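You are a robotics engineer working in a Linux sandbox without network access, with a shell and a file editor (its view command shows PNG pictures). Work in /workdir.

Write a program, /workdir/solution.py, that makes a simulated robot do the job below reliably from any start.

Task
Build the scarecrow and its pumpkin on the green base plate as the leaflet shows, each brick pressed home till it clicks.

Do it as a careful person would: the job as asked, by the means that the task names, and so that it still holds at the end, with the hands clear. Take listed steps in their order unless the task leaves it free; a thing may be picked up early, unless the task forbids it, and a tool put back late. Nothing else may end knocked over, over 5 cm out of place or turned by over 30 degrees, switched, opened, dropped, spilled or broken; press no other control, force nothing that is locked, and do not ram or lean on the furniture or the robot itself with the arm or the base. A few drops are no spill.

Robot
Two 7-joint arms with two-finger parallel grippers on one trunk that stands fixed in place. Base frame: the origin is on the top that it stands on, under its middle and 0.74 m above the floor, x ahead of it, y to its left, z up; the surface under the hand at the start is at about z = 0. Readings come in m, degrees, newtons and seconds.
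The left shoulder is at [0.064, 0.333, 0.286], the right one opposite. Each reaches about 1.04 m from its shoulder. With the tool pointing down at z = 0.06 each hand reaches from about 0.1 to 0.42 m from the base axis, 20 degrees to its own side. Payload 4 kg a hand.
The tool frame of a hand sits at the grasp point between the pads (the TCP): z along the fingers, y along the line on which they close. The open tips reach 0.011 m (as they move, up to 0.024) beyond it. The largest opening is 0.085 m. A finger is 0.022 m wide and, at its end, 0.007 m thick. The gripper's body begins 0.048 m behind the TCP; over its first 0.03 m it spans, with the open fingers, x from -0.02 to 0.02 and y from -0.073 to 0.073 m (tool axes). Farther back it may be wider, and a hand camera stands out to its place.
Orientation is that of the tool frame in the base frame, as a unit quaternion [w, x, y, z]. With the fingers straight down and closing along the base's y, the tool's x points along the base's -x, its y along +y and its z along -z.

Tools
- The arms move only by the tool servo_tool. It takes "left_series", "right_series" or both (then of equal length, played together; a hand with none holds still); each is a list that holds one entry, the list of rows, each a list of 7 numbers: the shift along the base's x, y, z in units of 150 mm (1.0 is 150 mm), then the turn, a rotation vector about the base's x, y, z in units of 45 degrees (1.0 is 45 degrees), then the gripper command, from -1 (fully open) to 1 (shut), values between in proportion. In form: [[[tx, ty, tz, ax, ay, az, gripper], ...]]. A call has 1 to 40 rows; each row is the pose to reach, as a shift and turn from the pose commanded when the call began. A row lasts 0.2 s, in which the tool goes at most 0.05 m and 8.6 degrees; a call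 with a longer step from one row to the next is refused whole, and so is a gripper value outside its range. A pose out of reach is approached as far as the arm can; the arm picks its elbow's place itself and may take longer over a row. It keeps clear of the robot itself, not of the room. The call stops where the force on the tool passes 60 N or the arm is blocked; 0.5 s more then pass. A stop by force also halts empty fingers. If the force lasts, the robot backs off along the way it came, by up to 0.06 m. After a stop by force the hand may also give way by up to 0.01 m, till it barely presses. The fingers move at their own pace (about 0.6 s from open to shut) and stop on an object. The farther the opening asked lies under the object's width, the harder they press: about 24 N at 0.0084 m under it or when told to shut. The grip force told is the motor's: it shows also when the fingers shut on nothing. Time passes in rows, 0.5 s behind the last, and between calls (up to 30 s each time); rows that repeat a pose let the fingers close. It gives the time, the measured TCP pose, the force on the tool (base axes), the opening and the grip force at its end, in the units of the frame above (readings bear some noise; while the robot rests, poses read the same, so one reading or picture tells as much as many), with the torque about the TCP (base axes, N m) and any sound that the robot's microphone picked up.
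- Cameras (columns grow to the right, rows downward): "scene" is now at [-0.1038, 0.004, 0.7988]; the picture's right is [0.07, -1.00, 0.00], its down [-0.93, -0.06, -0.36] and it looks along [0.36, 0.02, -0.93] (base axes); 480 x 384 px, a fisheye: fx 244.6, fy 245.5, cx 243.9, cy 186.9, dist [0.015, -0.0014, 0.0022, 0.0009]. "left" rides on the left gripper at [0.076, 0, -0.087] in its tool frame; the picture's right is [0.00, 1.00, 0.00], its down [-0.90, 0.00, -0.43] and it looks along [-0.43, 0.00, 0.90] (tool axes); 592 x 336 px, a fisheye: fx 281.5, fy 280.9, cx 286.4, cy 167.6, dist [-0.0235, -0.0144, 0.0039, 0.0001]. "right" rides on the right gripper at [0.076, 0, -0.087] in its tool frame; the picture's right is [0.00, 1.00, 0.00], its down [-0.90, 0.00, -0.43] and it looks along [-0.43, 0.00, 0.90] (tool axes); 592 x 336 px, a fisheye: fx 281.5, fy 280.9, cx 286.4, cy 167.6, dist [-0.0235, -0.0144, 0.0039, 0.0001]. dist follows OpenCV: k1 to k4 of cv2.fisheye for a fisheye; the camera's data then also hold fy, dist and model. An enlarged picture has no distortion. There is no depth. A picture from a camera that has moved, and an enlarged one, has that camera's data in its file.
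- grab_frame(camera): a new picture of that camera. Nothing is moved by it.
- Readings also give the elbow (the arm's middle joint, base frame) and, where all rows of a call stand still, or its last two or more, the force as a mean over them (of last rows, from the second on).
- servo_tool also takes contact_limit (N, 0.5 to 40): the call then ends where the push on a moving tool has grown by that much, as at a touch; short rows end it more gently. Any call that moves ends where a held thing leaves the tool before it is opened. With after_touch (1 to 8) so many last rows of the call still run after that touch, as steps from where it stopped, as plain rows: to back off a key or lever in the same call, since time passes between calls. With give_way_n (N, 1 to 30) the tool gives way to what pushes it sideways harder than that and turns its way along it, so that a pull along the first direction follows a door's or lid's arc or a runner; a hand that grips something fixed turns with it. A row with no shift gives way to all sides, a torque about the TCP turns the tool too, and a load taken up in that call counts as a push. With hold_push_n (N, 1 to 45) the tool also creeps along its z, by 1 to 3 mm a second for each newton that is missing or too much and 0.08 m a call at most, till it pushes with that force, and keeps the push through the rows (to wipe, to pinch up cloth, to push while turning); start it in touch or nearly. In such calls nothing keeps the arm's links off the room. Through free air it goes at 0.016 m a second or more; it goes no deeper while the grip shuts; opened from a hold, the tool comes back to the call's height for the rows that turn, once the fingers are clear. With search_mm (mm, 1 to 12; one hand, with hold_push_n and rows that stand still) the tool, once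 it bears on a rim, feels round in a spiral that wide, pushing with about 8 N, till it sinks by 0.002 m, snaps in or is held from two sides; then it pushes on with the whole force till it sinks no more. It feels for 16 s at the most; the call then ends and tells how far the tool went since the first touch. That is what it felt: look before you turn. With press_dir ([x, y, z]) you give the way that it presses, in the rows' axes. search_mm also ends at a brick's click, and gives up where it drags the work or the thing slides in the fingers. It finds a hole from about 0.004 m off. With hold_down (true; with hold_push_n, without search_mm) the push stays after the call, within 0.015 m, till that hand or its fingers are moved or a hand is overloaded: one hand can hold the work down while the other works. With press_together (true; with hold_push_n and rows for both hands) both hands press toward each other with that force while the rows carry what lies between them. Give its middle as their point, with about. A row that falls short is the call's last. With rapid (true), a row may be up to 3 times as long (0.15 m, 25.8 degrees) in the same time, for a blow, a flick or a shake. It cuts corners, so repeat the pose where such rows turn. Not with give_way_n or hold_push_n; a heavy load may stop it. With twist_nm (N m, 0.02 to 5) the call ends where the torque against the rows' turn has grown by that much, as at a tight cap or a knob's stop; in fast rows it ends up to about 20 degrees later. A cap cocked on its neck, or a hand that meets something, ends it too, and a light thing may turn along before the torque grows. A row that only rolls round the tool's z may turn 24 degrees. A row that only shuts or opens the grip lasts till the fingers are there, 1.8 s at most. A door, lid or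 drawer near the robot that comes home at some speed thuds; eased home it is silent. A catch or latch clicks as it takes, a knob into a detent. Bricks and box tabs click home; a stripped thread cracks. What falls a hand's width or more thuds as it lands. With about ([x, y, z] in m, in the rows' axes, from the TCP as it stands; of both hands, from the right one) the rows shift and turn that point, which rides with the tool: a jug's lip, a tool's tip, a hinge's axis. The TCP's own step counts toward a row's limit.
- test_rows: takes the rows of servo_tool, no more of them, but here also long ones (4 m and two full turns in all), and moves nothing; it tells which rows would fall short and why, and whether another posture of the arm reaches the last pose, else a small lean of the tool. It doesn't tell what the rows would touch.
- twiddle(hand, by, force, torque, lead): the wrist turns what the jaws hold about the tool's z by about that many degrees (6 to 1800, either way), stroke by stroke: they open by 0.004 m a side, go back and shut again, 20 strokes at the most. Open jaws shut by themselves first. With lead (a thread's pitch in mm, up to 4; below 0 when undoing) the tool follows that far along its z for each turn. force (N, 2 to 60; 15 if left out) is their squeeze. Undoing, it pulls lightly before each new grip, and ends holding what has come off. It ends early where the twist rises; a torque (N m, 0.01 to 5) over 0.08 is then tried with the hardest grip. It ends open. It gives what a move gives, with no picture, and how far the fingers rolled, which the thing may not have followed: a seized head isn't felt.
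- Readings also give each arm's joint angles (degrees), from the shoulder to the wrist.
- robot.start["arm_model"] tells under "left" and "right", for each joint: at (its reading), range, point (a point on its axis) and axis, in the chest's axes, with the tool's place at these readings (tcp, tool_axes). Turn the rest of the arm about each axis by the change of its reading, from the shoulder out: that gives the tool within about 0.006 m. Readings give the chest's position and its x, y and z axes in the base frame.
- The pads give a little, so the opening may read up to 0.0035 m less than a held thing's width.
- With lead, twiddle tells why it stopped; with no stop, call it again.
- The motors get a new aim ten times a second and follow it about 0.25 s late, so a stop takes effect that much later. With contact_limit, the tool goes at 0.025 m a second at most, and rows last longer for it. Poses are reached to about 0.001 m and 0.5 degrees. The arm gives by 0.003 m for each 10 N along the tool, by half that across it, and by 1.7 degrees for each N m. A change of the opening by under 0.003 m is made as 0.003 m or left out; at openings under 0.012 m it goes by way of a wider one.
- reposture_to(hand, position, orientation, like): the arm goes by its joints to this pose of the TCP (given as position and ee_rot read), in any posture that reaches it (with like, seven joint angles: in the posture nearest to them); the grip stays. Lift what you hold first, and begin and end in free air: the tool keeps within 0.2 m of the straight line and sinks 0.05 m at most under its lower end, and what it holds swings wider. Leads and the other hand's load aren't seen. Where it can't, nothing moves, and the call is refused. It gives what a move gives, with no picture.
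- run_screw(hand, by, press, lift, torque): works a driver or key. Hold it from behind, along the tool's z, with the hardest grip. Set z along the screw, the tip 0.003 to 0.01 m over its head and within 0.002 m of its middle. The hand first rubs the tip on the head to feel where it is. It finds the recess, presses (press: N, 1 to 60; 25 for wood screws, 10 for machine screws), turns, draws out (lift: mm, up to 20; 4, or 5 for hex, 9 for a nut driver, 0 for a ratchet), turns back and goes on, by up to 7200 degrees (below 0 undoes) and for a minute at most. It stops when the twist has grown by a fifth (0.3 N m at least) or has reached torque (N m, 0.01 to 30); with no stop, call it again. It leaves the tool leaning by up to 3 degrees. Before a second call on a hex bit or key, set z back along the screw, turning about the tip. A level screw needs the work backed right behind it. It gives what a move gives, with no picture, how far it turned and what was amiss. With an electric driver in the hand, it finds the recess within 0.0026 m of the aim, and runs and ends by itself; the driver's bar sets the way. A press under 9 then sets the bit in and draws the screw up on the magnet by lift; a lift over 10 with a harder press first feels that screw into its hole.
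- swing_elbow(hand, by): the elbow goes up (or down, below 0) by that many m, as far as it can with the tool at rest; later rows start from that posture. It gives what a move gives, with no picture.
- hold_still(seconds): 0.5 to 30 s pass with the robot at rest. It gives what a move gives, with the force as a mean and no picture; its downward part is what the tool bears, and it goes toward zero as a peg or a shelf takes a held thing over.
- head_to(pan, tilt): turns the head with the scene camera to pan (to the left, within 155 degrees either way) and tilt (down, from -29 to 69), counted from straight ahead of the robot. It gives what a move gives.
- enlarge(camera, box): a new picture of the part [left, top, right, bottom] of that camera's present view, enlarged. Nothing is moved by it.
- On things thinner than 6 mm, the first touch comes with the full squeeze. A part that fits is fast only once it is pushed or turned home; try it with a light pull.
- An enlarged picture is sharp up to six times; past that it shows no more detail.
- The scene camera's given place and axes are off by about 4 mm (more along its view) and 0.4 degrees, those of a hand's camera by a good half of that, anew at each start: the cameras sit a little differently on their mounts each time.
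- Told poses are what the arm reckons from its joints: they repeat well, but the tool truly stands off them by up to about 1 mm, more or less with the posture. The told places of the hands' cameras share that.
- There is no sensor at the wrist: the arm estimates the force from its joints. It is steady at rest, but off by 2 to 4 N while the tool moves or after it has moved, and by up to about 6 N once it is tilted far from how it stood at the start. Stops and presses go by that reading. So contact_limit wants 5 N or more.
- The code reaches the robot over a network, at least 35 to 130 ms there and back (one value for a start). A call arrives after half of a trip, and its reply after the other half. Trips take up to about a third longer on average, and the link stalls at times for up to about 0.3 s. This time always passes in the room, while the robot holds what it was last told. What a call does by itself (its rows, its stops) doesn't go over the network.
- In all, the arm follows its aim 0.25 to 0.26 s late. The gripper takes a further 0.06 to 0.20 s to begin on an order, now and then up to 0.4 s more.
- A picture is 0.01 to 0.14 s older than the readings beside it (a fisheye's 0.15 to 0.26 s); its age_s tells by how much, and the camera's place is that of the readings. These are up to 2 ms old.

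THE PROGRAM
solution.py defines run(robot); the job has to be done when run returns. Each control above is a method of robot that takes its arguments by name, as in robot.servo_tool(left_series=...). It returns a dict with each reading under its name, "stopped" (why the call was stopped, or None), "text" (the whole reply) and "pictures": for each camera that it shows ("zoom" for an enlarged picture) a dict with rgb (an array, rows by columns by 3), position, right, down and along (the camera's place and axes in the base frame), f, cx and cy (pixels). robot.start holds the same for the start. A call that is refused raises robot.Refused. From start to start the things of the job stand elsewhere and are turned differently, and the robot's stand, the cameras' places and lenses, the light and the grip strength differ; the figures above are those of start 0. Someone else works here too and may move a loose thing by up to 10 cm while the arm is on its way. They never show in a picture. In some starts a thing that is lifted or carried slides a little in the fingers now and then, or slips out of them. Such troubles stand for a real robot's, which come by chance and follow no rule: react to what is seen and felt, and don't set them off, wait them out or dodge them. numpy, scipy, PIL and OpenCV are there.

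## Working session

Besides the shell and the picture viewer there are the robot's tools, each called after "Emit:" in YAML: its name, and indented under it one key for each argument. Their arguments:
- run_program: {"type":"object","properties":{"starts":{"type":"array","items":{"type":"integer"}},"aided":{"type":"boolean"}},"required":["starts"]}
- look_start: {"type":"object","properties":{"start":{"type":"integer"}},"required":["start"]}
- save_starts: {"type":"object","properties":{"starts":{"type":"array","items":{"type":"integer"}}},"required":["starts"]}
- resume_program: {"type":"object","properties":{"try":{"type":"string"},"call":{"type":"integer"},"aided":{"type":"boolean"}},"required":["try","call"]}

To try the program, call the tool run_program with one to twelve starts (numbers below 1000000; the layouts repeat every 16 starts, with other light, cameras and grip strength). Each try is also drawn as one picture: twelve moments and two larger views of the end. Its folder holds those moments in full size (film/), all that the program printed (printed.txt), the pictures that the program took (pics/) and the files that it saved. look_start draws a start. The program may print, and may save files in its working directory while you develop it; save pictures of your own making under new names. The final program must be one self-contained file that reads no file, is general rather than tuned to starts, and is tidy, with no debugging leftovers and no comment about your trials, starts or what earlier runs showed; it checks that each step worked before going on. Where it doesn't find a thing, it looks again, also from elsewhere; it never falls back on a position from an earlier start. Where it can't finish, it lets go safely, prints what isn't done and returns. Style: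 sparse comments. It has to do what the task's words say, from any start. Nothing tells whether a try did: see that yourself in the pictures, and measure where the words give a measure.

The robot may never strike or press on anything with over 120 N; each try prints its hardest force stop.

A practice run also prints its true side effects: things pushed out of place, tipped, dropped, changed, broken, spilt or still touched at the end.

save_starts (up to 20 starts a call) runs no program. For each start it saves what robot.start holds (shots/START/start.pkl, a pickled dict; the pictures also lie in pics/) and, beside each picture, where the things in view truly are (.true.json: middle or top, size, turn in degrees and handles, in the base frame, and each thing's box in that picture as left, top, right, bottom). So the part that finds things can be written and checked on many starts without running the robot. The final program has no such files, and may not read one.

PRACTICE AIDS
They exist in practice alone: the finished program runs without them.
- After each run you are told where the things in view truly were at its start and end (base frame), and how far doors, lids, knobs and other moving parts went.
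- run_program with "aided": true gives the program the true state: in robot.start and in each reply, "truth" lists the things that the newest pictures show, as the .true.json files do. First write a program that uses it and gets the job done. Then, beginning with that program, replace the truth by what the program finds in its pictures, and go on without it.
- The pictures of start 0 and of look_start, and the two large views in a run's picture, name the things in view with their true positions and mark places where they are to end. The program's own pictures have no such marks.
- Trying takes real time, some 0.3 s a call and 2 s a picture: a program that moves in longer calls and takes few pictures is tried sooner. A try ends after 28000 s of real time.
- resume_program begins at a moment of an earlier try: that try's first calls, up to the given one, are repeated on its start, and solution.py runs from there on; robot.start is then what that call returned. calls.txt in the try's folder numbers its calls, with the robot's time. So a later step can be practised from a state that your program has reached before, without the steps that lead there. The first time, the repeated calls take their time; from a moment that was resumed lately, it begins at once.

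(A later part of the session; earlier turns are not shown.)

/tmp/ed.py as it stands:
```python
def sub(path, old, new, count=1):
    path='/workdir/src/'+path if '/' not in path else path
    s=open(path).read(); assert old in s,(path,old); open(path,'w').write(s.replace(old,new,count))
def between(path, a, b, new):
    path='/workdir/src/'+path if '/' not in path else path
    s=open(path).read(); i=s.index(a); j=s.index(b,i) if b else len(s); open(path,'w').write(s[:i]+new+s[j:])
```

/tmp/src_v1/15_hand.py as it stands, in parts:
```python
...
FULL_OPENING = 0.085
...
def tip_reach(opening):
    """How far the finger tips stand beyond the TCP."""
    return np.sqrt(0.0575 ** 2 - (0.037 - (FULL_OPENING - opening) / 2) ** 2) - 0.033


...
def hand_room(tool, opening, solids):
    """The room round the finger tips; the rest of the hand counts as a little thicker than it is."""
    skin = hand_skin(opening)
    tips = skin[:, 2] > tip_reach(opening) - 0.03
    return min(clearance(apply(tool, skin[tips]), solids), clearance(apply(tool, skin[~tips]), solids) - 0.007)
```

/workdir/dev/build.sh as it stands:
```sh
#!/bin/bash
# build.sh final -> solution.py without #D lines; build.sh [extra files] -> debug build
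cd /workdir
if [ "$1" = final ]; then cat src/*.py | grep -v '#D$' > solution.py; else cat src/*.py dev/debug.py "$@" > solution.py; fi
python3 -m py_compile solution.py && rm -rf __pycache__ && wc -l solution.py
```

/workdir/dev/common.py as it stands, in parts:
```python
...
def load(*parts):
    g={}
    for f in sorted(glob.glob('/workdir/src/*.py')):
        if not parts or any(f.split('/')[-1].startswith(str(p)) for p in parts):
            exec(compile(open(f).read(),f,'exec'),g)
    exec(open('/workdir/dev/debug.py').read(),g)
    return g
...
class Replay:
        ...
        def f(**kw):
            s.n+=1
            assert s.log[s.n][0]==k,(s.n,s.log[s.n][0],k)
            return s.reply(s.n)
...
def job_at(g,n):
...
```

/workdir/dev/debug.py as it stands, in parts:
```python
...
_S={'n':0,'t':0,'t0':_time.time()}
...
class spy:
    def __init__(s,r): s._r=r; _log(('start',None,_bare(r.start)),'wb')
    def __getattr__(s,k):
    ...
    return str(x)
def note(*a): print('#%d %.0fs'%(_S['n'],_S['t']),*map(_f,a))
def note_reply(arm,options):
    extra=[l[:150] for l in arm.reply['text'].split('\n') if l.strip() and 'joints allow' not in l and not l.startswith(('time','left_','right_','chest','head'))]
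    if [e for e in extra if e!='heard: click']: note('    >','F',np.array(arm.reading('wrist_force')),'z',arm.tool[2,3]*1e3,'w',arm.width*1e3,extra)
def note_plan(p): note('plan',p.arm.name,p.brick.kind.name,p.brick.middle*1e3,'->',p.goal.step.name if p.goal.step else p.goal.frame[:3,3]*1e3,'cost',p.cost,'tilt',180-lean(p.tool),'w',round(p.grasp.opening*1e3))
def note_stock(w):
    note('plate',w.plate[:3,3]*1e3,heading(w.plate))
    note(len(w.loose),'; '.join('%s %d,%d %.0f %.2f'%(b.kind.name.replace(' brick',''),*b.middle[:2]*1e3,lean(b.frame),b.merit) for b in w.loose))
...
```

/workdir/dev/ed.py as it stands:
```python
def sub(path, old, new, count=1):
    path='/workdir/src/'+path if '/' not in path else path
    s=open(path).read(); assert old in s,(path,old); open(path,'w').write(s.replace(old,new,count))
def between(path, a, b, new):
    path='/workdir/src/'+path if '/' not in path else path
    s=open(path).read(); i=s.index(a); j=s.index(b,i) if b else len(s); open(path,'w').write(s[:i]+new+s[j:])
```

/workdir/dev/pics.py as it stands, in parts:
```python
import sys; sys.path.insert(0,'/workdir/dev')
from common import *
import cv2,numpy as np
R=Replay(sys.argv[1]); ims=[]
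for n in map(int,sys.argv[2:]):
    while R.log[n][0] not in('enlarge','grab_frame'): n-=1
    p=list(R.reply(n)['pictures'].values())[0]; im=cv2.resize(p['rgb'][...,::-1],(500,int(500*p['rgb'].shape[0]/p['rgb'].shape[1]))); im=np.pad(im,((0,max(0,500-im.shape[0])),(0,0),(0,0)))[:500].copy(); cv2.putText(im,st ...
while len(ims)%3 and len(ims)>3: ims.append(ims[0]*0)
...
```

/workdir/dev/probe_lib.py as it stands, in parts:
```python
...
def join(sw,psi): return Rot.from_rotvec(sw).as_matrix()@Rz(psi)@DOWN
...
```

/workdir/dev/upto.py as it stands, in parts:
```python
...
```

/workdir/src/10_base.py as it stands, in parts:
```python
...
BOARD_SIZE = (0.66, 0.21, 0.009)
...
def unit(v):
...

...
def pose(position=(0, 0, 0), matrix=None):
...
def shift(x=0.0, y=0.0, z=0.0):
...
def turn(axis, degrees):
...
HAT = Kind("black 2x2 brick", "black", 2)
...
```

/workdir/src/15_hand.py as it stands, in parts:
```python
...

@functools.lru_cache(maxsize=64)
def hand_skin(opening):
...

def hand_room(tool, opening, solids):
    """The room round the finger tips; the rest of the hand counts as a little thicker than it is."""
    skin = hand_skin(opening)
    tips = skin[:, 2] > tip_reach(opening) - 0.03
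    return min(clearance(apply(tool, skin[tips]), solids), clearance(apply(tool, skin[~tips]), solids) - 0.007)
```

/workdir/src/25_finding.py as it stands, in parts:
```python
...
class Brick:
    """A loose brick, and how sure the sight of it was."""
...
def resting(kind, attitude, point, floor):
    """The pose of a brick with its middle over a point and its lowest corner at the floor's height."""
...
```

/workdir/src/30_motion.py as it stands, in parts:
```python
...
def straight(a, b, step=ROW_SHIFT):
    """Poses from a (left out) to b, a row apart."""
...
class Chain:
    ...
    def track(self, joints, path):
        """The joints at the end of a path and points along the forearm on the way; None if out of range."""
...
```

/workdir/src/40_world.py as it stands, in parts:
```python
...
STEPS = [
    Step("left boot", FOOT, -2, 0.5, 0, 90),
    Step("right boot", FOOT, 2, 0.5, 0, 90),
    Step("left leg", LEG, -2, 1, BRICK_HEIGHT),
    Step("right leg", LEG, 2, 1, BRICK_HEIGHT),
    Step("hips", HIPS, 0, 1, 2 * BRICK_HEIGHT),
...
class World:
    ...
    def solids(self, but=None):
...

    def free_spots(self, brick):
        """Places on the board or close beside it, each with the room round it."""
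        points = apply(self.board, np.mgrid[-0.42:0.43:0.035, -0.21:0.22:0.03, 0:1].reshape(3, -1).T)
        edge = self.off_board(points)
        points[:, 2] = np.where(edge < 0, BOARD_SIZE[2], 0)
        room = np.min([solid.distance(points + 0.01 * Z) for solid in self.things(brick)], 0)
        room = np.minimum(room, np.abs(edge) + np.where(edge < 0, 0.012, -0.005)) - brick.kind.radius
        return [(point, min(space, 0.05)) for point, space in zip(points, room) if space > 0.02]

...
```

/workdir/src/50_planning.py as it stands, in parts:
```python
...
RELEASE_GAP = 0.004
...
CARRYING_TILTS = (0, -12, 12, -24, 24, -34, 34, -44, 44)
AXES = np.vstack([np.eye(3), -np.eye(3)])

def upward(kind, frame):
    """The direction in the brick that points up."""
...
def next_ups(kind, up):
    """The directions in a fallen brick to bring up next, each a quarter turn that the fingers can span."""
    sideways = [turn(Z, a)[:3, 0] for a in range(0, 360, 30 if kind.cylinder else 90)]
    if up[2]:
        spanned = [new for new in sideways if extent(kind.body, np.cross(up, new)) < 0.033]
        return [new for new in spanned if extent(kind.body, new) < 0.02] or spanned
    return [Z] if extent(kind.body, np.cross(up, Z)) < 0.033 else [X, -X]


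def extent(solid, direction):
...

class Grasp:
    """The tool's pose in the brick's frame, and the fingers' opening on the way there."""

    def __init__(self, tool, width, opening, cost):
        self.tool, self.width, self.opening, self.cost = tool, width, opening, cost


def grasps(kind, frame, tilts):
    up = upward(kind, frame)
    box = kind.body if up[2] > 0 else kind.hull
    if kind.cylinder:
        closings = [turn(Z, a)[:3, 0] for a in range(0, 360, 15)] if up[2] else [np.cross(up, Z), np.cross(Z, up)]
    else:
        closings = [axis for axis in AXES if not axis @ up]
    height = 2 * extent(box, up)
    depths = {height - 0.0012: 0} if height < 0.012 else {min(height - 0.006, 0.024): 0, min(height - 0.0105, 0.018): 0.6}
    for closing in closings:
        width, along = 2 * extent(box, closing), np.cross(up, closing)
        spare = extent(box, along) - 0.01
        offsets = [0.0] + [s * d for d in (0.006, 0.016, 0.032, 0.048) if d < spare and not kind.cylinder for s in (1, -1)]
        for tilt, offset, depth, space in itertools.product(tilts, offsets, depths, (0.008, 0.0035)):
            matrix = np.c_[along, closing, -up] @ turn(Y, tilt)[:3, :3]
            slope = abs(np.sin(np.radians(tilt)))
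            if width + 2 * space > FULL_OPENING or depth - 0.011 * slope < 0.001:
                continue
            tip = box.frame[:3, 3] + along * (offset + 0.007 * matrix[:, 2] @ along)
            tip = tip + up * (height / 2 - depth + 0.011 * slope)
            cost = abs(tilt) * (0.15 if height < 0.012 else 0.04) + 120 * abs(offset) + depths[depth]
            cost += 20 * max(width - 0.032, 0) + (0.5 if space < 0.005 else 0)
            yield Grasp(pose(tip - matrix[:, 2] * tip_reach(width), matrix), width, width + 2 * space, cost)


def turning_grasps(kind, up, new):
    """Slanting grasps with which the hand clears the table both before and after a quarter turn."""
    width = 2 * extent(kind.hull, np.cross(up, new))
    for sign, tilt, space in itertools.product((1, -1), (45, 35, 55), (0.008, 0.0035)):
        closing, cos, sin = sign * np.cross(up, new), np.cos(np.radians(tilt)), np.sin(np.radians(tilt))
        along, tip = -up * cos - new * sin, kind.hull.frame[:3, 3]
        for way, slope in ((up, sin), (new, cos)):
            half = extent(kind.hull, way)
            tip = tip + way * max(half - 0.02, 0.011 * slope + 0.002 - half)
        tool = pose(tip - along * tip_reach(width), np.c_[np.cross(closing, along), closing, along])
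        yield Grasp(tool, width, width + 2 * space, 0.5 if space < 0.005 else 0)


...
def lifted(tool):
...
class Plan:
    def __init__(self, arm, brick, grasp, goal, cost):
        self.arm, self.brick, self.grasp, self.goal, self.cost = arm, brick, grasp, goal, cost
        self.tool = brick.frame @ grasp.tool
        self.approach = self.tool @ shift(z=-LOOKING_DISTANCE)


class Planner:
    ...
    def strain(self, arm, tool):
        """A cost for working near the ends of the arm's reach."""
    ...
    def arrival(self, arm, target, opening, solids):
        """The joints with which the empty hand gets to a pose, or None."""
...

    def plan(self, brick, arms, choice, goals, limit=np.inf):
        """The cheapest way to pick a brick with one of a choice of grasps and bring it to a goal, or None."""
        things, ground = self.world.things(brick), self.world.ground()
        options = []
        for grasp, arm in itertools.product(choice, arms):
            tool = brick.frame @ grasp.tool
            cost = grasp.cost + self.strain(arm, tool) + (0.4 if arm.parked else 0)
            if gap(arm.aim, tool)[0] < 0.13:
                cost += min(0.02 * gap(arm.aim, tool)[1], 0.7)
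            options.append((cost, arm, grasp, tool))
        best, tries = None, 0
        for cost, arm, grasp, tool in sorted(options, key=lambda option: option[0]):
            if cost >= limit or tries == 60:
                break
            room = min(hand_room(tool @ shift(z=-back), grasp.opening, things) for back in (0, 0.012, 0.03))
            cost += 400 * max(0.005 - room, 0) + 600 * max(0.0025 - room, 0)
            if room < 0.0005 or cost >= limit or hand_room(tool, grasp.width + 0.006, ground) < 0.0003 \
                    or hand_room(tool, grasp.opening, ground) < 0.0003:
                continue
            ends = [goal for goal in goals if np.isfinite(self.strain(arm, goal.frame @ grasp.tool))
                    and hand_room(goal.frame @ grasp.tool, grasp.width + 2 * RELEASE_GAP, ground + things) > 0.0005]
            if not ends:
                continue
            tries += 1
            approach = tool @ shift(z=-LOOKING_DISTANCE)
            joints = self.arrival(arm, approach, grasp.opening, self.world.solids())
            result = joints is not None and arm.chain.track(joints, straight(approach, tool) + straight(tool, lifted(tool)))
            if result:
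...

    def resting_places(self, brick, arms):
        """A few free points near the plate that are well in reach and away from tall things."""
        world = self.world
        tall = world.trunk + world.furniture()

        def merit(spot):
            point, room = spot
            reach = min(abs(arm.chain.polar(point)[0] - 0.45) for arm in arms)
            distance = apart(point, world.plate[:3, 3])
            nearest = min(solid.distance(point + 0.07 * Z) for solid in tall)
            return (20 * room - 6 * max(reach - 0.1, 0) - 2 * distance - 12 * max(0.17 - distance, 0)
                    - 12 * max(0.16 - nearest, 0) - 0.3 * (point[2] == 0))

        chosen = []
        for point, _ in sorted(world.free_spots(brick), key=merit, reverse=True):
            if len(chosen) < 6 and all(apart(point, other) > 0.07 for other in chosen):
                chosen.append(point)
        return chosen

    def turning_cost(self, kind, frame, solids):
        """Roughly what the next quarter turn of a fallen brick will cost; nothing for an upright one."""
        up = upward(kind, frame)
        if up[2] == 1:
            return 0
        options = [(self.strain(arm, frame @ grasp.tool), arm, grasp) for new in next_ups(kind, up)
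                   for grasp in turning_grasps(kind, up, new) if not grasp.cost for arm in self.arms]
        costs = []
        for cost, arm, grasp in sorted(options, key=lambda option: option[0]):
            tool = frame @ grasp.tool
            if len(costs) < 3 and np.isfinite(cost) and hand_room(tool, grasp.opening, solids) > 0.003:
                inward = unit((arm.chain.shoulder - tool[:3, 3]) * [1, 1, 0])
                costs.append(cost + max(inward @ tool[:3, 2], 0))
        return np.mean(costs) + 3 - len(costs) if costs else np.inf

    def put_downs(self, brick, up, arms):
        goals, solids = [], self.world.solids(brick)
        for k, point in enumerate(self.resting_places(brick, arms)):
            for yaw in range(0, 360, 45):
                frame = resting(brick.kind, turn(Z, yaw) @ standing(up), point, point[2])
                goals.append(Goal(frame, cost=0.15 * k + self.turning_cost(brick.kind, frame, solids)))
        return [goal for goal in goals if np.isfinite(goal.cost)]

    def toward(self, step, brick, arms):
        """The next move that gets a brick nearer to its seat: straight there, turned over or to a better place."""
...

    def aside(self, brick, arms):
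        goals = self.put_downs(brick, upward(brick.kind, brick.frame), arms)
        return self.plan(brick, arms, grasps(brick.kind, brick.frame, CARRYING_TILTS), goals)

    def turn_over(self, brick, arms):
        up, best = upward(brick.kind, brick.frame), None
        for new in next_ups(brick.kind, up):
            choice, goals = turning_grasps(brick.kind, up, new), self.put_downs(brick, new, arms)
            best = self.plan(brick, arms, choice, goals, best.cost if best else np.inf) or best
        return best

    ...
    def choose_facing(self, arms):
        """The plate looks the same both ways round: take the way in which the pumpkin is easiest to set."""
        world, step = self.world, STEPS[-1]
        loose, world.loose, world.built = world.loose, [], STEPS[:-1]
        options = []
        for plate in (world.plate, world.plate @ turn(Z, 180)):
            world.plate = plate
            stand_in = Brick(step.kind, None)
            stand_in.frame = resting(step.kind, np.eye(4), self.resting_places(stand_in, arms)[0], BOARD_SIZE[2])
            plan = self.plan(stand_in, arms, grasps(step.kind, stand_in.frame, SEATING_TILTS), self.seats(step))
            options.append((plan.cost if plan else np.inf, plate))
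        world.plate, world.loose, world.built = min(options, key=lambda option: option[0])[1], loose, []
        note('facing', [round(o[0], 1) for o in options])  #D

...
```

```bash
cd /workdir && cat > /tmp/e2.py <<'EOF'
exec(open('/workdir/dev/ed.py').read())
sub('15_hand.py','''def hand_room(tool, opening, solids):
    """The room round the finger tips; the rest of the hand counts as a little thicker than it is."""''','''def hand_room(tool, opening, solids, margin=0.007):
    """The room round the finger tips; the rest of the hand counts as thicker by a margin."""''')
sub('15_hand.py','solids) - 0.007)','solids) - margin)')
between('50_planning.py','class Grasp:','def turning_grasps','''class Grasp:
    """The tool's pose in the brick's frame, and the fingers' opening on the way there.

    The entry is that pose before the fingers shut; where it differs, they turn the brick square.
    """

    def __init__(self, tool, width, opening, cost, entry=None):
        self.tool, self.width, self.opening, self.cost = tool, width, opening, cost
        self.entry = tool if entry is None else entry


def grasps(kind, frame, tilts, skews=(0,)):
    up = upward(kind, frame)
    box = kind.body if up[2] > 0 else kind.hull
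    if not kind.cylinder:
        closings = [axis for axis in AXES if not axis @ up]
    elif up[2]:
        closings, skews = [turn(Z, a)[:3, 0] for a in range(0, 360, 15)], (0,)
    else:
        closings = [np.cross(up, Z), np.cross(Z, up), Z, -Z]
    height = 2 * extent(box, up)
    depths = {height - 0.0012: 0} if height < 0.012 else {min(height - 0.006, 0.024): 0, min(height - 0.0105, 0.018): 0.6}
    for closing in closings:
        width, along = 2 * extent(box, closing), np.cross(up, closing)
        spare = extent(box, along) - 0.01
        offsets = [0.0] + [s * d for d in (0.006, 0.016, 0.032, 0.048) if d < spare and not kind.cylinder for s in (1, -1)]
        for tilt, skew, offset, depth, space in itertools.product(tilts, skews, offsets, depths, (0.008, 0.0035)):
            matrix = np.c_[along, closing, -up] @ turn(Y, tilt)[:3, :3]
            slope = abs(np.sin(np.radians(tilt)))
            opening = width / np.cos(np.radians(skew)) + 0.022 * np.tan(np.radians(abs(skew))) + 2 * space
            if opening > FULL_OPENING or depth - 0.011 * slope < 0.001:
                continue
            tip = box.frame[:3, 3] + along * (offset + 0.007 * matrix[:, 2] @ along)
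            tip = tip + up * (height / 2 - depth + 0.011 * slope)
            cost = abs(tilt) * (0.15 if height < 0.012 else 0.04) + 120 * abs(offset) + depths[depth]
            cost += 20 * max(width - 0.032, 0) + (0.5 if space < 0.005 else 0) + 0.08 * abs(skew)
            tool = pose(tip - matrix[:, 2] * tip_reach(width), matrix)
            yield Grasp(tool, width, opening, cost, pose(tip) @ turn(up, skew) @ pose(-tip) @ tool)


''')
sub('50_planning.py','self.tool = brick.frame @ grasp.tool\n','self.tool = brick.frame @ grasp.entry\n')
sub('50_planning.py','''goals, limit=np.inf):''','''goals, limit=np.inf, margin=0.007):''')
sub('50_planning.py','''            tool = brick.frame @ grasp.tool
            cost = grasp.cost''','''            tool = brick.frame @ grasp.entry
            cost = grasp.cost''')
sub('50_planning.py','''            room = min(hand_room(tool @ shift(z=-back), grasp.opening, things) for back in (0, 0.012, 0.03))
            cost += 400 * max(0.005 - room, 0) + 600 * max(0.0025 - room, 0)
            if room < 0.0005 or cost >= limit or hand_room(tool, grasp.width + 0.006, ground) < 0.0003 \\
                    or hand_room(tool, grasp.opening, ground) < 0.0003:
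                continue
''','''            room = np.inf
            for back in (0, 0.012, 0.03):
                if room >= 0.0005:
                    room = min(room, hand_room(tool @ shift(z=-back), grasp.opening, things, margin))
            cost += 400 * max(0.005 - room, 0) + 600 * max(0.0025 - room, 0)
            if room < 0.0005 or cost >= limit or any(hand_room(tool, opening, ground, margin) < 0.0003
                                                     for opening in (grasp.width + 0.006, grasp.opening)):
                continue
''')
between('50_planning.py','    def aside','    def turn_over','''    def aside(self, brick, arms):
        """A move to a free place, if need be with an awkward grasp and little room."""
        kind, frame = brick.kind, brick.frame
        goals = self.put_downs(brick, upward(kind, frame), arms)
        return (self.plan(brick, arms, grasps(kind, frame, CARRYING_TILTS), goals)
                or self.plan(brick, arms, grasps(kind, frame, AWKWARD_TILTS, SKEWS), goals, margin=0.001))

''')
sub('50_planning.py','AXES = np','AWKWARD_TILTS, SKEWS = range(-56, 57, 7), (0, -15, 15, -30, 30)\nAXES = np')
sub('15_hand.py','''@functools.lru_cache(maxsize=64)''','''@functools.lru_cache(maxsize=256)''')
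sub('dev/debug.py',"def note(*a): print('#%d %.0fs'%(_S['n'],_S['t']),*map(_f,a))","""def note(*a):
    line=' '.join(['#%d %.0fs'%(_S['n'],_S['t']),*map(_f,a)])
    if 'spied' in _S:
        with open('log.txt','a') as f: f.write(line+'\\n')
        if a[0]=='!!': print(line[:110])
    elif a[0]!='facing': print(line)""")
sub('dev/debug.py',"def __init__(s,r): s._r=r;","def __init__(s,r): _S['spied']=1; s._r=r;")
EOF
python3 /tmp/e2.py
cat > dev/show.sh <<'EOF'
#!/bin/bash
# show.sh run [egrep pattern] [width]
d=$(ls -d /workdir/runs/$1* | head -1); f=$d/log.txt; [ -f $f ] || f=$d/printed.txt
grep -v -E '^#[0-9]+ [0-9]+s (board|leaflet|bin|facing|plate) ' $f | grep -E "${2:-.}" | sed -E 's/^#([0-9]+) [0-9]+s +/\1 /; s/brick //; s/sight miss//; s/\b0\.([0-9])/.\1/g; s/(\.[0-9])0\b/\1/g' | cut -c1-${3:-170}
EOF
cat > /tmp/f5.py <<'EOF'
import sys; sys.path.insert(0,'/workdir/dev')
from common import *
g=load(); globals().update(g)
J=job_at(g,466); w,P=J.world,J.planner
b=Brick(HAT,resting(HAT,turn(turn(Z,13)[:3,0],18.3)@turn(Z,13),(.246,-.578,0),0)); w.loose.append(b)
for dy in (0,.005,.01):
  w.bin=shift(y=.005*(dy>0))@w.bin
  for a in J.arms:
    t=time.time(); p=P.toward(STEPS[11],b,[a]); print('%.0fs'%(time.time()-t),end=' '); note_plan(p) if p else print(None)
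EOF
export OMP_NUM_THREADS=1 OPENBLAS_NUM_THREADS=1; python3 /tmp/f5.py; sed -i 's/^for seed in range.*/for seed in (range(int(sys.argv[1]),int(sys.argv[2])) if len(sys.argv)==3 else map(int,sys.argv[1:])):/' dev/t_flip.py; (python3 dev/t_flip.py 8 13 15 17 19 23 > /tmp/a.txt &) ; python3 dev/t_flip.py 26 28 33 49 66 > /tmp/b.txt; sleep 20; cat /tmp/a.txt /tmp/b.txt | sed 's/\. / /g; s/\.\]/]/g; s/  */ /g'
```

```text
0s None
0s #0 0s plan right black 2x2 brick [246 -578 14] -> [328 -51 28] cost 4.54 tilt 5.70 w 38
0s None
1s #0 0s plan right black 2x2 brick [246 -578 14] -> [328 -51 28] cost 2.11 tilt 9.70 w 47
0s None
1s #0 0s plan right black 2x2 brick [246 -578 14] -> [328 -51 28] cost 2.41 tilt 5.70 w 54
8 L8 head [ 0.38 -0.09] plate -0.03 13s [ 0 0 -1] NONE
13 L13 hat [ 0.53 -0.01] plate 0.01 12s [0 1 0] r3.0 [0 1 0] l0.7 [0 0 1] l0.4 SEAT
15 L15 pumpkin [ 0.27 -0.25] plate 0.02 12s [0 1 0] NONE
17 L1 head [ 0.26 -0.17] plate -0.00 11s [0.7 0.7 0 ] l2.0 [0.7 0.7 0 ] l0.7 [0 0 1] l0.4 SEAT
19 L3 left hand [0.34 0.07] plate -0.03 14s [ 0 0 -1] r7.1 [ 0 0 -1] l0.7 [-1 0 0] l0.7 [0 0 1] l0.5 SEAT
23 L7 left boot [ 0.28 -0.33] plate 0.12 8s [0 1 0] r4.5 [0 1 0] r0.7 [0 0 1] l0.6 SEAT
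26 L10 hat [ 0.24 -0.21] plate -0.01 11s [ 0 0 -1] NONE
28 L12 right hand [ 0.31 -0.23] plate -0.03 12s [0 1 0] NONE
33 L1 hat [ 0.33 -0.18] plate -0.02 18s [ 0 0 -1] l4.5 [ 0 0 -1] r0.7 [1 0 0] r0.7 [0 0 1] l0.5 SEAT
49 L1 left boot [ 0.29 -0.4 ] plate 0.10 19s [ 0 0 -1] r2.5 [ 0 0 -1] l0.8 [ 0 -1 0] l0.4 [ 0 -1 0] l0.4 [ 0 -1 0] l0.4 [ 0 -1 0] l0.4 [ 0 -1 0]
66 L2 pumpkin [ 0.37 -0.29] plate -0.00 15s [0.7 0.7 0 ] r1.6 [0.7 0.7 0 ] r0.7 [0 0 1] r1.4 SEAT
```

```bash
cd /workdir && export OMP_NUM_THREADS=1 OPENBLAS_NUM_THREADS=1; sed 's/^    print(seed.*/    print(seed,out,b.middle.round(3),b.frame[:3,2].round(2),w.plate[:3,3],[p[:2].round(2) for p in P.resting_places(b,arms)])/' dev/t_flip.py > /tmp/f6.py; cat >> /tmp/f6.py <<'EOF'
up=upward(kind,b.frame); new=Z
goals=P.put_downs(b,new,arms)
things,ground=w.things(b),w.ground()
for gr in list(turning_grasps(kind,up,new))[::2]:
  for arm in arms:
    tool=b.frame@gr.tool
    room=min(hand_room(tool @ shift(z=-back), gr.opening, things) for back in (0, 0.012, 0.03))
    ends=[goal for goal in goals if np.isfinite(P.strain(arm, goal.frame @ gr.tool)) and hand_room(goal.frame @ gr.tool, gr.width + 2 * RELEASE_GAP, ground + things) > 0.0005]
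    ap=tool@shift(z=-.075); j=P.arrival(arm,ap,gr.opening,w.solids())
    print(arm.name,round(P.strain(arm,tool),2),round(room,4),round(hand_room(tool,gr.opening,ground),4),len(ends),j is not None, j is not None and arm.chain.track(j,straight(ap,tool)+straight(tool,lifted(tool))) is not None)
EOF
python3 /tmp/f6.py 49 50
```

```text
49 ['[ 0.  0. -1.]', 'r2.5 [ 0.  0. -1.]', 'l0.8 [ 0. -1.  0.]', 'l0.4 [ 0. -1.  0.]', 'l0.4 [ 0. -1.  0.]', 'l0.4 [ 0. -1.  0.]', 'l0.4 [ 0. -1.  0.]'] [ 0.145 -0.16   0.016] [-1.  0.  0.] [ 0.324  -0.221   0.0154] [array([ 0.15, -0.16]), array([0.53, 0.08]), array([0.38, 0.19]), array([0.53, 0.16]), array([0.26, 0.19]), array([ 0.32, -0.48])]
left 0 0.023 0.006 14 False False
right inf 0.023 0.006 9 False False
left 0 0.023 0.0079 0 False False
right inf 0.023 0.0079 0 False False
left 0 0.023 0.0044 28 False False
right 0.42 0.023 0.0044 21 False False
left 0 0.023 0.0041 27 False False
right inf 0.023 0.0041 24 False False
left 0 0.023 0.0079 20 False False
right inf 0.023 0.0079 15 False False
left 0 0.023 -0.0196 32 False False
right 0.42 0.023 -0.0196 28 False False
```

```bash
cd /workdir && cat > /tmp/e3.py <<'EOF'
exec(open('/workdir/dev/ed.py').read())
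between('50_planning.py','        costs = []\n','    def put_downs','''        roomy = ((cost, arm, frame @ grasp.tool, grasp.opening) for cost, arm, grasp in sorted(options, key=lambda o: o[0])
                 if np.isfinite(cost) and hand_room(frame @ grasp.tool, grasp.opening, solids) > 0.003)
        for k, (cost, arm, tool, opening) in enumerate(itertools.islice(roomy, 4)):
            if self.arrival(arm, tool, opening, solids) is not None:
                inward = unit((arm.chain.shoulder - tool[:3, 3]) * [1, 1, 0])
                return cost + max(inward @ tool[:3, 2], 0) + 0.3 * k
        return np.inf

''')
sub('50_planning.py','0.3 * (point[2] == 0)','0.8 * (point[2] == 0)')
sub('50_planning.py','range(0, 360, 30 if kind.cylinder else 90)','range(0, 360, 45 if kind.cylinder else 90)')
sub('40_world.py','for solid in self.things(brick)], 0)','for solid in self.things()], 0)')
sub('40_world.py','def free_spots(self, brick):','def free_spots(self, kind):')
sub('40_world.py','- brick.kind.radius\n','- kind.radius\n')
sub('50_planning.py','def resting_places(self, brick, arms):','def resting_places(self, kind, arms):')
sub('50_planning.py','world.free_spots(brick)','world.free_spots(kind)')
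sub('50_planning.py','enumerate(self.resting_places(brick, arms))','enumerate(self.resting_places(brick.kind, arms))')
sub('50_planning.py','''            stand_in = Brick(step.kind, None)
            stand_in.frame = resting(step.kind, np.eye(4), self.resting_places(stand_in, arms)[0], BOARD_SIZE[2])
''','''            point = self.resting_places(step.kind, arms)[0]
            stand_in = Brick(step.kind, resting(step.kind, np.eye(4), point, point[2]))
''')
EOF
python3 /tmp/e3.py; export OMP_NUM_THREADS=1 OPENBLAS_NUM_THREADS=1; (timeout 560 python3 dev/t_flip.py 49 49 80 81 82 83 84 85 86 87 88 89 90 91 92 93 94 95 96 97 98 99 100 101 102 103 104 > /tmp/a.txt 2>&1 &) ; timeout 560 python3 dev/t_flip.py 105 135 > /tmp/b.txt 2>&1; sleep 10; cat /tmp/a.txt /tmp/b.txt | sed 's/\. / /g; s/\.\]/]/g; s/  */ /g' > /tmp/c.txt; wc -l /tmp/c.txt; grep -v 'SEAT$' /tmp/c.txt; head -1 /tmp/c.txt; awk '{for(i=1;i<=NF;i++) if($i ~ /^[0-9]+s$/) printf "%s ",$i}' /tmp/c.txt
```

```text
57 /tmp/c.txt
80 L0 hat [ 0.21 -0.53] plate 0.28 9s [0 1 0] NONE
91 L11 head [ 0.26 -0.28] plate 0.01 36s [ 0 0 -1] NONE
117 L5 right boot [ 0.08 -0.33] plate 0.23 9s [1 0 0] NONE
49 L1 left boot [ 0.29 -0.4 ] plate 0.10 36s [ 0 0 -1] r2.5 [ 0 0 -1] r2.6 [ 0 -1 0] l0.9 [0 0 1] l0.7 SEAT
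36s 36s 9s 33s 18s 36s 8s 6s 12s 18s 6s 39s 27s 36s 10s 12s 8s 13s 9s 13s 12s 12s 6s 7s 7s 5s 10s 40s 15s 21s 11s 33s 12s 10s 6s 9s 11s 10s 6s 9s 9s 8s 10s 20s 15s 18s 19s 10s 7s 9s 7s 23s 65s 17s 6s 7s 9s 
```

```bash
cd /workdir && grep -n "def turning_cost" -A16 src/50_planning.py | head -24 && dev/build.sh
```

```text
226:    def turning_cost(self, kind, frame, solids):
227-        """Roughly what the next quarter turn of a fallen brick will cost; nothing for an upright one."""
228-        up = upward(kind, frame)
229-        if up[2] == 1:
230-            return 0
231-        options = [(self.strain(arm, frame @ grasp.tool), arm, grasp) for new in next_ups(kind, up)
232-                   for grasp in turning_grasps(kind, up, new) if not grasp.cost for arm in self.arms]
233-        roomy = ((cost, arm, frame @ grasp.tool, grasp.opening) for cost, arm, grasp in sorted(options, key=lambda o: o[0])
234-                 if np.isfinite(cost) and hand_room(frame @ grasp.tool, grasp.opening, solids) > 0.003)
235-        for k, (cost, arm, tool, opening) in enumerate(itertools.islice(roomy, 4)):
236-            if self.arrival(arm, tool, opening, solids) is not None:
237-                inward = unit((arm.chain.shoulder - tool[:3, 3]) * [1, 1, 0])
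238-                return cost + max(inward @ tool[:3, 2], 0) + 0.3 * k
239-        return np.inf
240-
241-    def put_downs(self, brick, up, arms):
242-        goals, solids = [], self.world.solids(brick)
2293 solution.py
```

Emit:
run_program:
  starts: [34,38,39,40,41,42]

```text
start 34: the program ran to its end; ended at 722 s after 514 calls; force stops 0; side effects: none; picture: runs/023_start34/film.png
truly, at the start (base frame, m): green base plate middle [0.323, -0.24, 0.014], turned 93.0 degrees; brown two-by-three brick middle [0.136, -0.468, 0.012], turned -3.0 degrees; brown two-by-three brick middle [0.186, -0.387, 0.012], turned -79.0 degrees; blue two-by-two brick middle [0.453, 0.035, 0.016], turned 152.0 degrees; blue two-by-two brick middle [0.374, 0.122, 0.016], turned 51.0 degrees; blue two-by-six brick middle [0.401, -0.059, 0.021], turned -129.0 degrees; red two-by-four brick middle [0.437, -0.429, 0.019], turned 178.0 degrees; red two-by-eight brick middle [0.31, -0.048, 0.021], turned 90.0 degrees; yellow two-by-two brick middle [0.344, -0.341, 0.021], turned 13.0 degrees; yellow two-by-two brick middle [0.167, -0.079, 0.012], turned -130.0 degrees; orange round brick middle [0.238, -0.075, 0.021], turned -132.0 degrees; black two-by-four building plate middle [0.331, -0.542, 0.014], turned 111.0 degrees; black two-by-two brick middle [0.246, -0.579, 0.016], turned -77.0 degrees; orange round brick middle [0.131, 0.031, 0.012], turned 46.0 degrees; scarecrow leaflet middle [0.588, -0.165, 0.133], turned -88.0 degrees; brick play board middle [0.325, -0.23, 0.005], turned -90.0 degrees
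truly, at the end (base frame, m): green base plate middle [0.327, -0.274, 0.014], turned 104.0 degrees; brown two-by-three brick middle [0.312, -0.245, 0.027], turned 14.0 degrees; brown two-by-three brick middle [0.327, -0.307, 0.027], turned 14.0 degrees; blue two-by-two brick middle [0.304, -0.247, 0.046], turned -166.0 degrees; blue two-by-two brick middle [0.319, -0.309, 0.046], turned 104.0 degrees; blue two-by-six brick middle [0.311, -0.278, 0.066], turned -76.0 degrees; red two-by-four brick middle [0.311, -0.278, 0.085], turned 104.0 degrees; red two-by-eight brick middle [0.311, -0.278, 0.104], turned 104.0 degrees; yellow two-by-two brick middle [0.3, -0.231, 0.123], turned 14.0 degrees; yellow two-by-two brick middle [0.323, -0.324, 0.123], turned -76.0 degrees; orange round brick middle [0.358, -0.266, 0.027], turned -166.0 degrees; black two-by-four building plate middle [0.311, -0.277, 0.136], turned 104.0 degrees; black two-by-two brick middle [0.311, -0.277, 0.149], turned -76.0 degrees; orange round brick middle [0.311, -0.278, 0.123], turned 14.0 degrees

start 38: the program ran to its end; ended at 866 s after 729 calls; force stops 0; side effects: none; picture: runs/023_start38/film.png
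truly, at the start (base frame, m): green base plate middle [0.302, -0.267, 0.014], turned -26.0 degrees; brown two-by-three brick middle [0.137, -0.464, 0.012], turned -155.0 degrees; brown two-by-three brick middle [0.213, -0.397, 0.019], turned 163.0 degrees; blue two-by-two brick middle [0.458, 0.016, 0.012], turned -106.0 degrees; blue two-by-two brick middle [0.315, 0.128, 0.012], turned 167.0 degrees; blue two-by-six brick middle [0.433, -0.087, 0.02], turned -140.0 degrees; red two-by-four brick middle [0.375, -0.401, 0.021], turned 101.0 degrees; red two-by-eight brick middle [0.31, -0.048, 0.021], turned 90.0 degrees; yellow two-by-two brick middle [0.437, -0.163, 0.019], turned 15.0 degrees; yellow two-by-two brick middle [0.253, 0.062, 0.021], turned 48.0 degrees; orange round brick middle [0.081, -0.069, 0.012], turned -104.0 degrees; black two-by-four building plate middle [0.327, -0.553, 0.014], turned -57.0 degrees; black two-by-two brick middle [0.245, -0.573, 0.017], turned 155.0 degrees; orange round brick middle [0.105, 0.001, 0.012], turned 153.0 degrees; scarecrow leaflet middle [0.598, -0.208, 0.133], turned -92.0 degrees; brick play board middle [0.325, -0.23, 0.005], turned -90.0 degrees
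truly, at the end (base frame, m): green base plate middle [0.301, -0.265, 0.014], turned -26.0 degrees; brown two-by-three brick middle [0.269, -0.259, 0.027], turned -116.0 degrees; brown two-by-three brick middle [0.326, -0.287, 0.027], turned -116.0 degrees; blue two-by-two brick middle [0.323, -0.294, 0.046], turned -116.0 degrees; blue two-by-two brick middle [0.265, -0.266, 0.046], turned 154.0 degrees; blue two-by-six brick middle [0.294, -0.28, 0.066], turned 154.0 degrees; red two-by-four brick middle [0.374, -0.4, 0.021], turned 101.0 degrees; red two-by-eight brick middle [0.31, -0.047, 0.021], turned 90.0 degrees; yellow two-by-two brick middle [0.437, -0.162, 0.019], turned 16.0 degrees; yellow two-by-two brick middle [0.253, 0.063, 0.021], turned 48.0 degrees; orange round brick middle [0.081, -0.069, 0.012], turned -104.0 degrees; black two-by-four building plate middle [0.326, -0.552, 0.014], turned -57.0 degrees; black two-by-two brick middle [0.245, -0.572, 0.017], turned 155.0 degrees; orange round brick middle [0.105, 0.001, 0.012], turned 153.0 degrees
#72 144s !! the right arm stopped: stopped in row 10 (right hand): the held thing left the tool; the commanded
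#163 279s !! the fingers missed the blue 2x2 brick
#255 401s !! the left arm stopped: stopped in row 2 (left hand): the arm was blocked; the commanded pose is no
#281 426s !! the left arm stopped: stopped in row 2 (left hand): the arm was blocked; the commanded pose is no
#307 451s !! the left arm stopped: stopped in row 2 (left hand): the arm was blocked; the commanded pose is no
#333 476s !! the left arm stopped: stopped in row 2 (left hand): the arm was blocked (hand on something outsid
#359 501s !! the left arm stopped: stopped in row 2 (left hand): the arm was blocked (hand on something outsid
#385 526s !! the left arm stopped: stopped in row 2 (left hand): the arm was blocked (hand on something outsid
#411 550s !! the left arm stopped: stopped in row 2 (left hand): the arm was blocked (hand on something outsid
#437 575s !! the left arm stopped: stopped in row 2 (left hand): the arm was blocked (hand on something outsid
#463 600s !! the left arm stopped: stopped in row 2 (left hand): the arm was blocked (hand on something outsid
#489 625s !! the left arm stopped: stopped in row 2 (left hand): the arm was blocked (hand on something outsid
#516 651s !! the left arm stopped: stopped in row 2 (left hand): the arm was blocked (hand on something outsid
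#542 676s !! the left arm stopped: stopped in row 2 (left hand): the arm was blocked (hand on something outsid
#568 700s !! the left arm stopped: stopped in row 2 (left hand): the arm was blocked (hand on something outsid
#594 725s !! the left arm stopped: stopped in row 2 (left hand): the arm was blocked (hand on something outsid
#621 751s !! the left arm stopped: stopped in row 2 (left hand): the arm was blocked (hand on something outsid
#647 776s !! the left arm stopped: stopped in row 2 (left hand): the arm was blocked (hand on something outsid
#674 802s !! the left arm stopped: stopped in row 2 (left hand): the arm was blocked (hand on something outsid
#700 826s !! the left arm stopped: stopped in row 2 (left hand): the arm was blocked (hand on something outsid
#726 851s !! the left arm stopped: stopped in row 2 (left hand): the arm was blocked (hand on something outsid
Not finished: the hips could not be set. Still to be set: hips, chest, arms, left hand, right hand, head, brim, hat, pumpkin.

start 39: the program ran to its end; ended at 888 s after 597 calls; force stops 0; side effects: none; picture: runs/023_start39/film.png
truly, at the start (base frame, m): green base plate middle [0.354, -0.147, 0.014], turned 83.0 degrees; brown two-by-three brick middle [0.116, -0.443, 0.012], turned 102.0 degrees; brown two-by-three brick middle [0.156, -0.294, 0.012], turned -163.0 degrees; blue two-by-two brick middle [0.374, 0.011, 0.021], turned 64.0 degrees; blue two-by-two brick middle [0.46, 0.04, 0.012], turned -2.0 degrees; blue two-by-six brick middle [0.383, 0.226, 0.018], turned 87.0 degrees; red two-by-four brick middle [0.313, -0.331, 0.021], turned -94.0 degrees; red two-by-eight brick middle [0.31, 0.052, 0.021], turned 90.0 degrees; yellow two-by-two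 brick middle [0.448, -0.07, 0.017], turned -140.0 degrees; yellow two-by-two brick middle [0.092, 0.167, 0.012], turned 131.0 degrees; orange round brick middle [0.126, 0.031, 0.012], turned -13.0 degrees; black two-by-four building plate middle [0.391, -0.375, 0.014], turned -91.0 degrees; black two-by-two brick middle [0.26, -0.311, 0.021], turned -159.0 degrees; orange round brick middle [0.206, 0.052, 0.016], turned -86.0 degrees; brick play board middle [0.325, -0.13, 0.005], turned -90.0 degrees; scarecrow leaflet middle [0.603, -0.088, 0.133], turned -92.0 degrees
truly, at the end (base frame, m): green base plate middle [0.356, -0.145, 0.014], turned 84.0 degrees; brown two-by-three brick middle [0.352, -0.112, 0.027], turned 174.0 degrees; brown two-by-three brick middle [0.345, -0.176, 0.027], turned 174.0 degrees; blue two-by-two brick middle [0.344, -0.111, 0.046], turned 84.0 degrees; blue two-by-two brick middle [0.337, -0.175, 0.046], turned -6.0 degrees; blue two-by-six brick middle [0.34, -0.143, 0.066], turned 84.0 degrees; red two-by-four brick middle [0.34, -0.143, 0.085], turned -96.0 degrees; red two-by-eight brick middle [0.34, -0.143, 0.104], turned 84.0 degrees; yellow two-by-two brick middle [0.335, -0.191, 0.123], turned -96.0 degrees; yellow two-by-two brick middle [0.345, -0.095, 0.123], turned -6.0 degrees; orange round brick middle [0.388, -0.148, 0.027], turned -6.0 degrees; black two-by-four building plate middle [0.34, -0.143, 0.136], turned -95.0 degrees; black two-by-two brick middle [0.34, -0.143, 0.149], turned 175.0 degrees; orange round brick middle [0.34, -0.143, 0.123], turned -96.0 degrees
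#341 496s !! the right arm stopped: stopped in row 11 (right hand): the held thing left the tool; the commande
#552 826s !! the pumpkin does not go down

start 40: the program ran to its end; ended at 645 s after 446 calls; force stops 0; side effects: none; picture: runs/023_start40/film.png
truly, at the start (base frame, m): green base plate middle [0.402, -0.08, 0.014], turned -2.0 degrees; brown two-by-three brick middle [0.728, -0.146, 0.017], turned -93.0 degrees; brown two-by-three brick middle [0.579, -0.21, 0.012], turned -16.0 degrees; blue two-by-two brick middle [0.225, 0.076, 0.021], turned 172.0 degrees; blue two-by-two brick middle [0.079, 0.103, 0.016], turned 135.0 degrees; blue two-by-six brick middle [0.13, 0.032, 0.021], turned 178.0 degrees; red two-by-four brick middle [0.684, 0.025, 0.021], turned -1.0 degrees; red two-by-eight brick middle [0.215, -0.038, 0.021], turned -179.0 degrees; yellow two-by-two brick middle [0.381, 0.059, 0.021], turned -72.0 degrees; yellow two-by-two brick middle [0.149, -0.281, 0.012], turned 71.0 degrees; orange round brick middle [0.073, -0.094, 0.021], turned -147.0 degrees; black two-by-four building plate middle [0.558, -0.062, 0.014], turned 169.0 degrees; black two-by-two brick middle [0.547, -0.124, 0.021], turned 178.0 degrees; orange round brick middle [0.181, -0.16, 0.012], turned -30.0 degrees; scarecrow leaflet middle [0.368, 0.233, 0.133], turned 2.0 degrees; brick play board middle [0.397, -0.023, 0.005], turned 0.0 degrees
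truly, at the end (base frame, m): green base plate middle [0.4, -0.08, 0.014], turned -3.0 degrees; brown two-by-three brick middle [0.368, -0.087, 0.027], turned -93.0 degrees; brown two-by-three brick middle [0.432, -0.089, 0.027], turned -93.0 degrees; blue two-by-two brick middle [0.431, -0.097, 0.046], turned 177.0 degrees; blue two-by-two brick middle [0.367, -0.094, 0.046], turned 177.0 degrees; blue two-by-six brick middle [0.399, -0.096, 0.066], turned 177.0 degrees; red two-by-four brick middle [0.399, -0.096, 0.085], turned -3.0 degrees; red two-by-eight brick middle [0.399, -0.096, 0.104], turned 177.0 degrees; yellow two-by-two brick middle [0.447, -0.098, 0.124], turned -92.0 degrees; yellow two-by-two brick middle [0.351, -0.093, 0.123], turned 88.0 degrees; orange round brick middle [0.401, -0.048, 0.027], turned -3.0 degrees; black two-by-four building plate middle [0.399, -0.096, 0.136], turned 178.0 degrees; black two-by-two brick middle [0.399, -0.096, 0.149], turned 178.0 degrees; orange round brick middle [0.399, -0.096, 0.123], turned -2.0 degrees

start 41: the program ran to its end; ended at 777 s after 474 calls; force stops 0; side effects: none; picture: runs/023_start41/film.png
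truly, at the start (base frame, m): green base plate middle [0.348, -0.233, 0.014], turned -153.0 degrees; brown two-by-three brick middle [0.188, -0.426, 0.012], turned -109.0 degrees; brown two-by-three brick middle [0.092, -0.477, 0.012], turned 172.0 degrees; blue two-by-two brick middle [0.456, -0.055, 0.012], turned -166.0 degrees; blue two-by-two brick middle [0.369, -0.054, 0.021], turned 131.0 degrees; blue two-by-six brick middle [0.405, 0.113, 0.018], turned -28.0 degrees; red two-by-four brick middle [0.386, -0.537, 0.021], turned -119.0 degrees; red two-by-eight brick middle [0.31, -0.048, 0.021], turned 90.0 degrees; yellow two-by-two brick middle [0.38, -0.362, 0.021], turned 92.0 degrees; yellow two-by-two brick middle [0.102, -0.049, 0.012], turned -72.0 degrees; orange round brick middle [0.188, 0.111, 0.012], turned 164.0 degrees; black two-by-four building plate middle [0.291, -0.506, 0.014], turned -156.0 degrees; black two-by-two brick middle [0.207, -0.558, 0.012], turned -69.0 degrees; orange round brick middle [0.189, 0.033, 0.012], turned 86.0 degrees; orange t-shirt middle [0.317, -0.742, 0.033], its own corners (two of the hem, then the upper outer ends) [[0.262, -0.773, 0.006], [0.273, -0.707, 0.006], [0.298, -0.658, 0.008], [0.345, -0.766, 0.005]], the middle of its top edge [0.317, -0.68, 0.031], 21% lying open; small laundry bin middle [0.305, -0.735, 0.038], turned -90.0 degrees
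truly, at the end (base frame, m): green base plate middle [0.35, -0.232, 0.014], turned -150.0 degrees; brown two-by-three brick middle [0.382, -0.223, 0.027], turned -60.0 degrees; brown two-by-three brick middle [0.326, -0.255, 0.027], turned -61.0 degrees; blue two-by-two brick middle [0.33, -0.262, 0.046], turned -151.0 degrees; blue two-by-two brick middle [0.386, -0.23, 0.046], turned 120.0 degrees; blue two-by-six brick middle [0.358, -0.246, 0.066], turned 30.0 degrees; red two-by-four brick middle [0.358, -0.246, 0.085], turned -151.0 degrees; red two-by-eight brick middle [0.358, -0.246, 0.104], turned 29.0 degrees; yellow two-by-two brick middle [0.399, -0.222, 0.123], turned 120.0 degrees; yellow two-by-two brick middle [0.316, -0.269, 0.123], turned -60.0 degrees; orange round brick middle [0.334, -0.204, 0.027], turned 119.0 degrees; black two-by-four building plate middle [0.358, -0.246, 0.136], turned -151.0 degrees; black two-by-two brick middle [0.357, -0.246, 0.149], turned -60.0 degrees; orange round brick middle [0.358, -0.246, 0.123], turned 120.0 degrees
#9 24s !! the board is not in sight

start 42: the program ran to its end; ended at 879 s after 583 calls; force stops 0; side effects: none; picture: runs/023_start42/film.png
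truly, at the start (base frame, m): green base plate middle [0.283, -0.216, 0.014], turned 108.0 degrees; brown two-by-three brick middle [0.185, -0.564, 0.012], turned -2.0 degrees; brown two-by-three brick middle [0.074, -0.446, 0.012], turned 41.0 degrees; blue two-by-two brick middle [0.459, 0.067, 0.012], turned -30.0 degrees; blue two-by-two brick middle [0.338, 0.118, 0.017], turned -130.0 degrees; blue two-by-six brick middle [0.389, -0.002, 0.021], turned -100.0 degrees; red two-by-four brick middle [0.409, -0.45, 0.021], turned -41.0 degrees; red two-by-eight brick middle [0.31, -0.048, 0.021], turned 90.0 degrees; yellow two-by-two brick middle [0.406, -0.251, 0.021], turned -136.0 degrees; yellow two-by-two brick middle [0.256, 0.111, 0.017], turned -169.0 degrees; orange round brick middle [0.196, 0.101, 0.012], turned -105.0 degrees; black two-by-four building plate middle [0.397, -0.375, 0.014], turned -153.0 degrees; black two-by-two brick middle [0.186, -0.387, 0.012], turned -33.0 degrees; orange round brick middle [0.138, -0.02, 0.012], turned -110.0 degrees; scarecrow leaflet middle [0.568, -0.23, 0.133], turned -89.0 degrees; brick play board middle [0.325, -0.23, 0.005], turned -90.0 degrees
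truly, at the end (base frame, m): green base plate middle [0.282, -0.211, 0.014], turned 110.0 degrees; brown two-by-three brick middle [0.286, -0.244, 0.027], turned 20.0 degrees; brown two-by-three brick middle [0.264, -0.184, 0.027], turned 20.0 degrees; blue two-by-two brick middle [0.278, -0.247, 0.046], turned -70.0 degrees; blue two-by-two brick middle [0.256, -0.187, 0.046], turned -70.0 degrees; blue two-by-six brick middle [0.267, -0.217, 0.066], turned -70.0 degrees; red two-by-four brick middle [0.267, -0.217, 0.085], turned -70.0 degrees; red two-by-eight brick middle [0.267, -0.217, 0.104], turned 110.0 degrees; yellow two-by-two brick middle [0.251, -0.171, 0.123], turned -160.0 degrees; yellow two-by-two brick middle [0.284, -0.262, 0.123], turned -160.0 degrees; orange round brick middle [0.313, -0.2, 0.027], turned -70.0 degrees; black two-by-four building plate middle [0.267, -0.217, 0.136], turned -70.0 degrees; black two-by-two brick middle [0.267, -0.217, 0.149], turned -70.0 degrees; orange round brick middle [0.267, -0.217, 0.123], turned -70.0 degrees
#119 239s !! the right arm stopped: stopped in row 3 (right hand): the held thing left the tool; the commanded
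```

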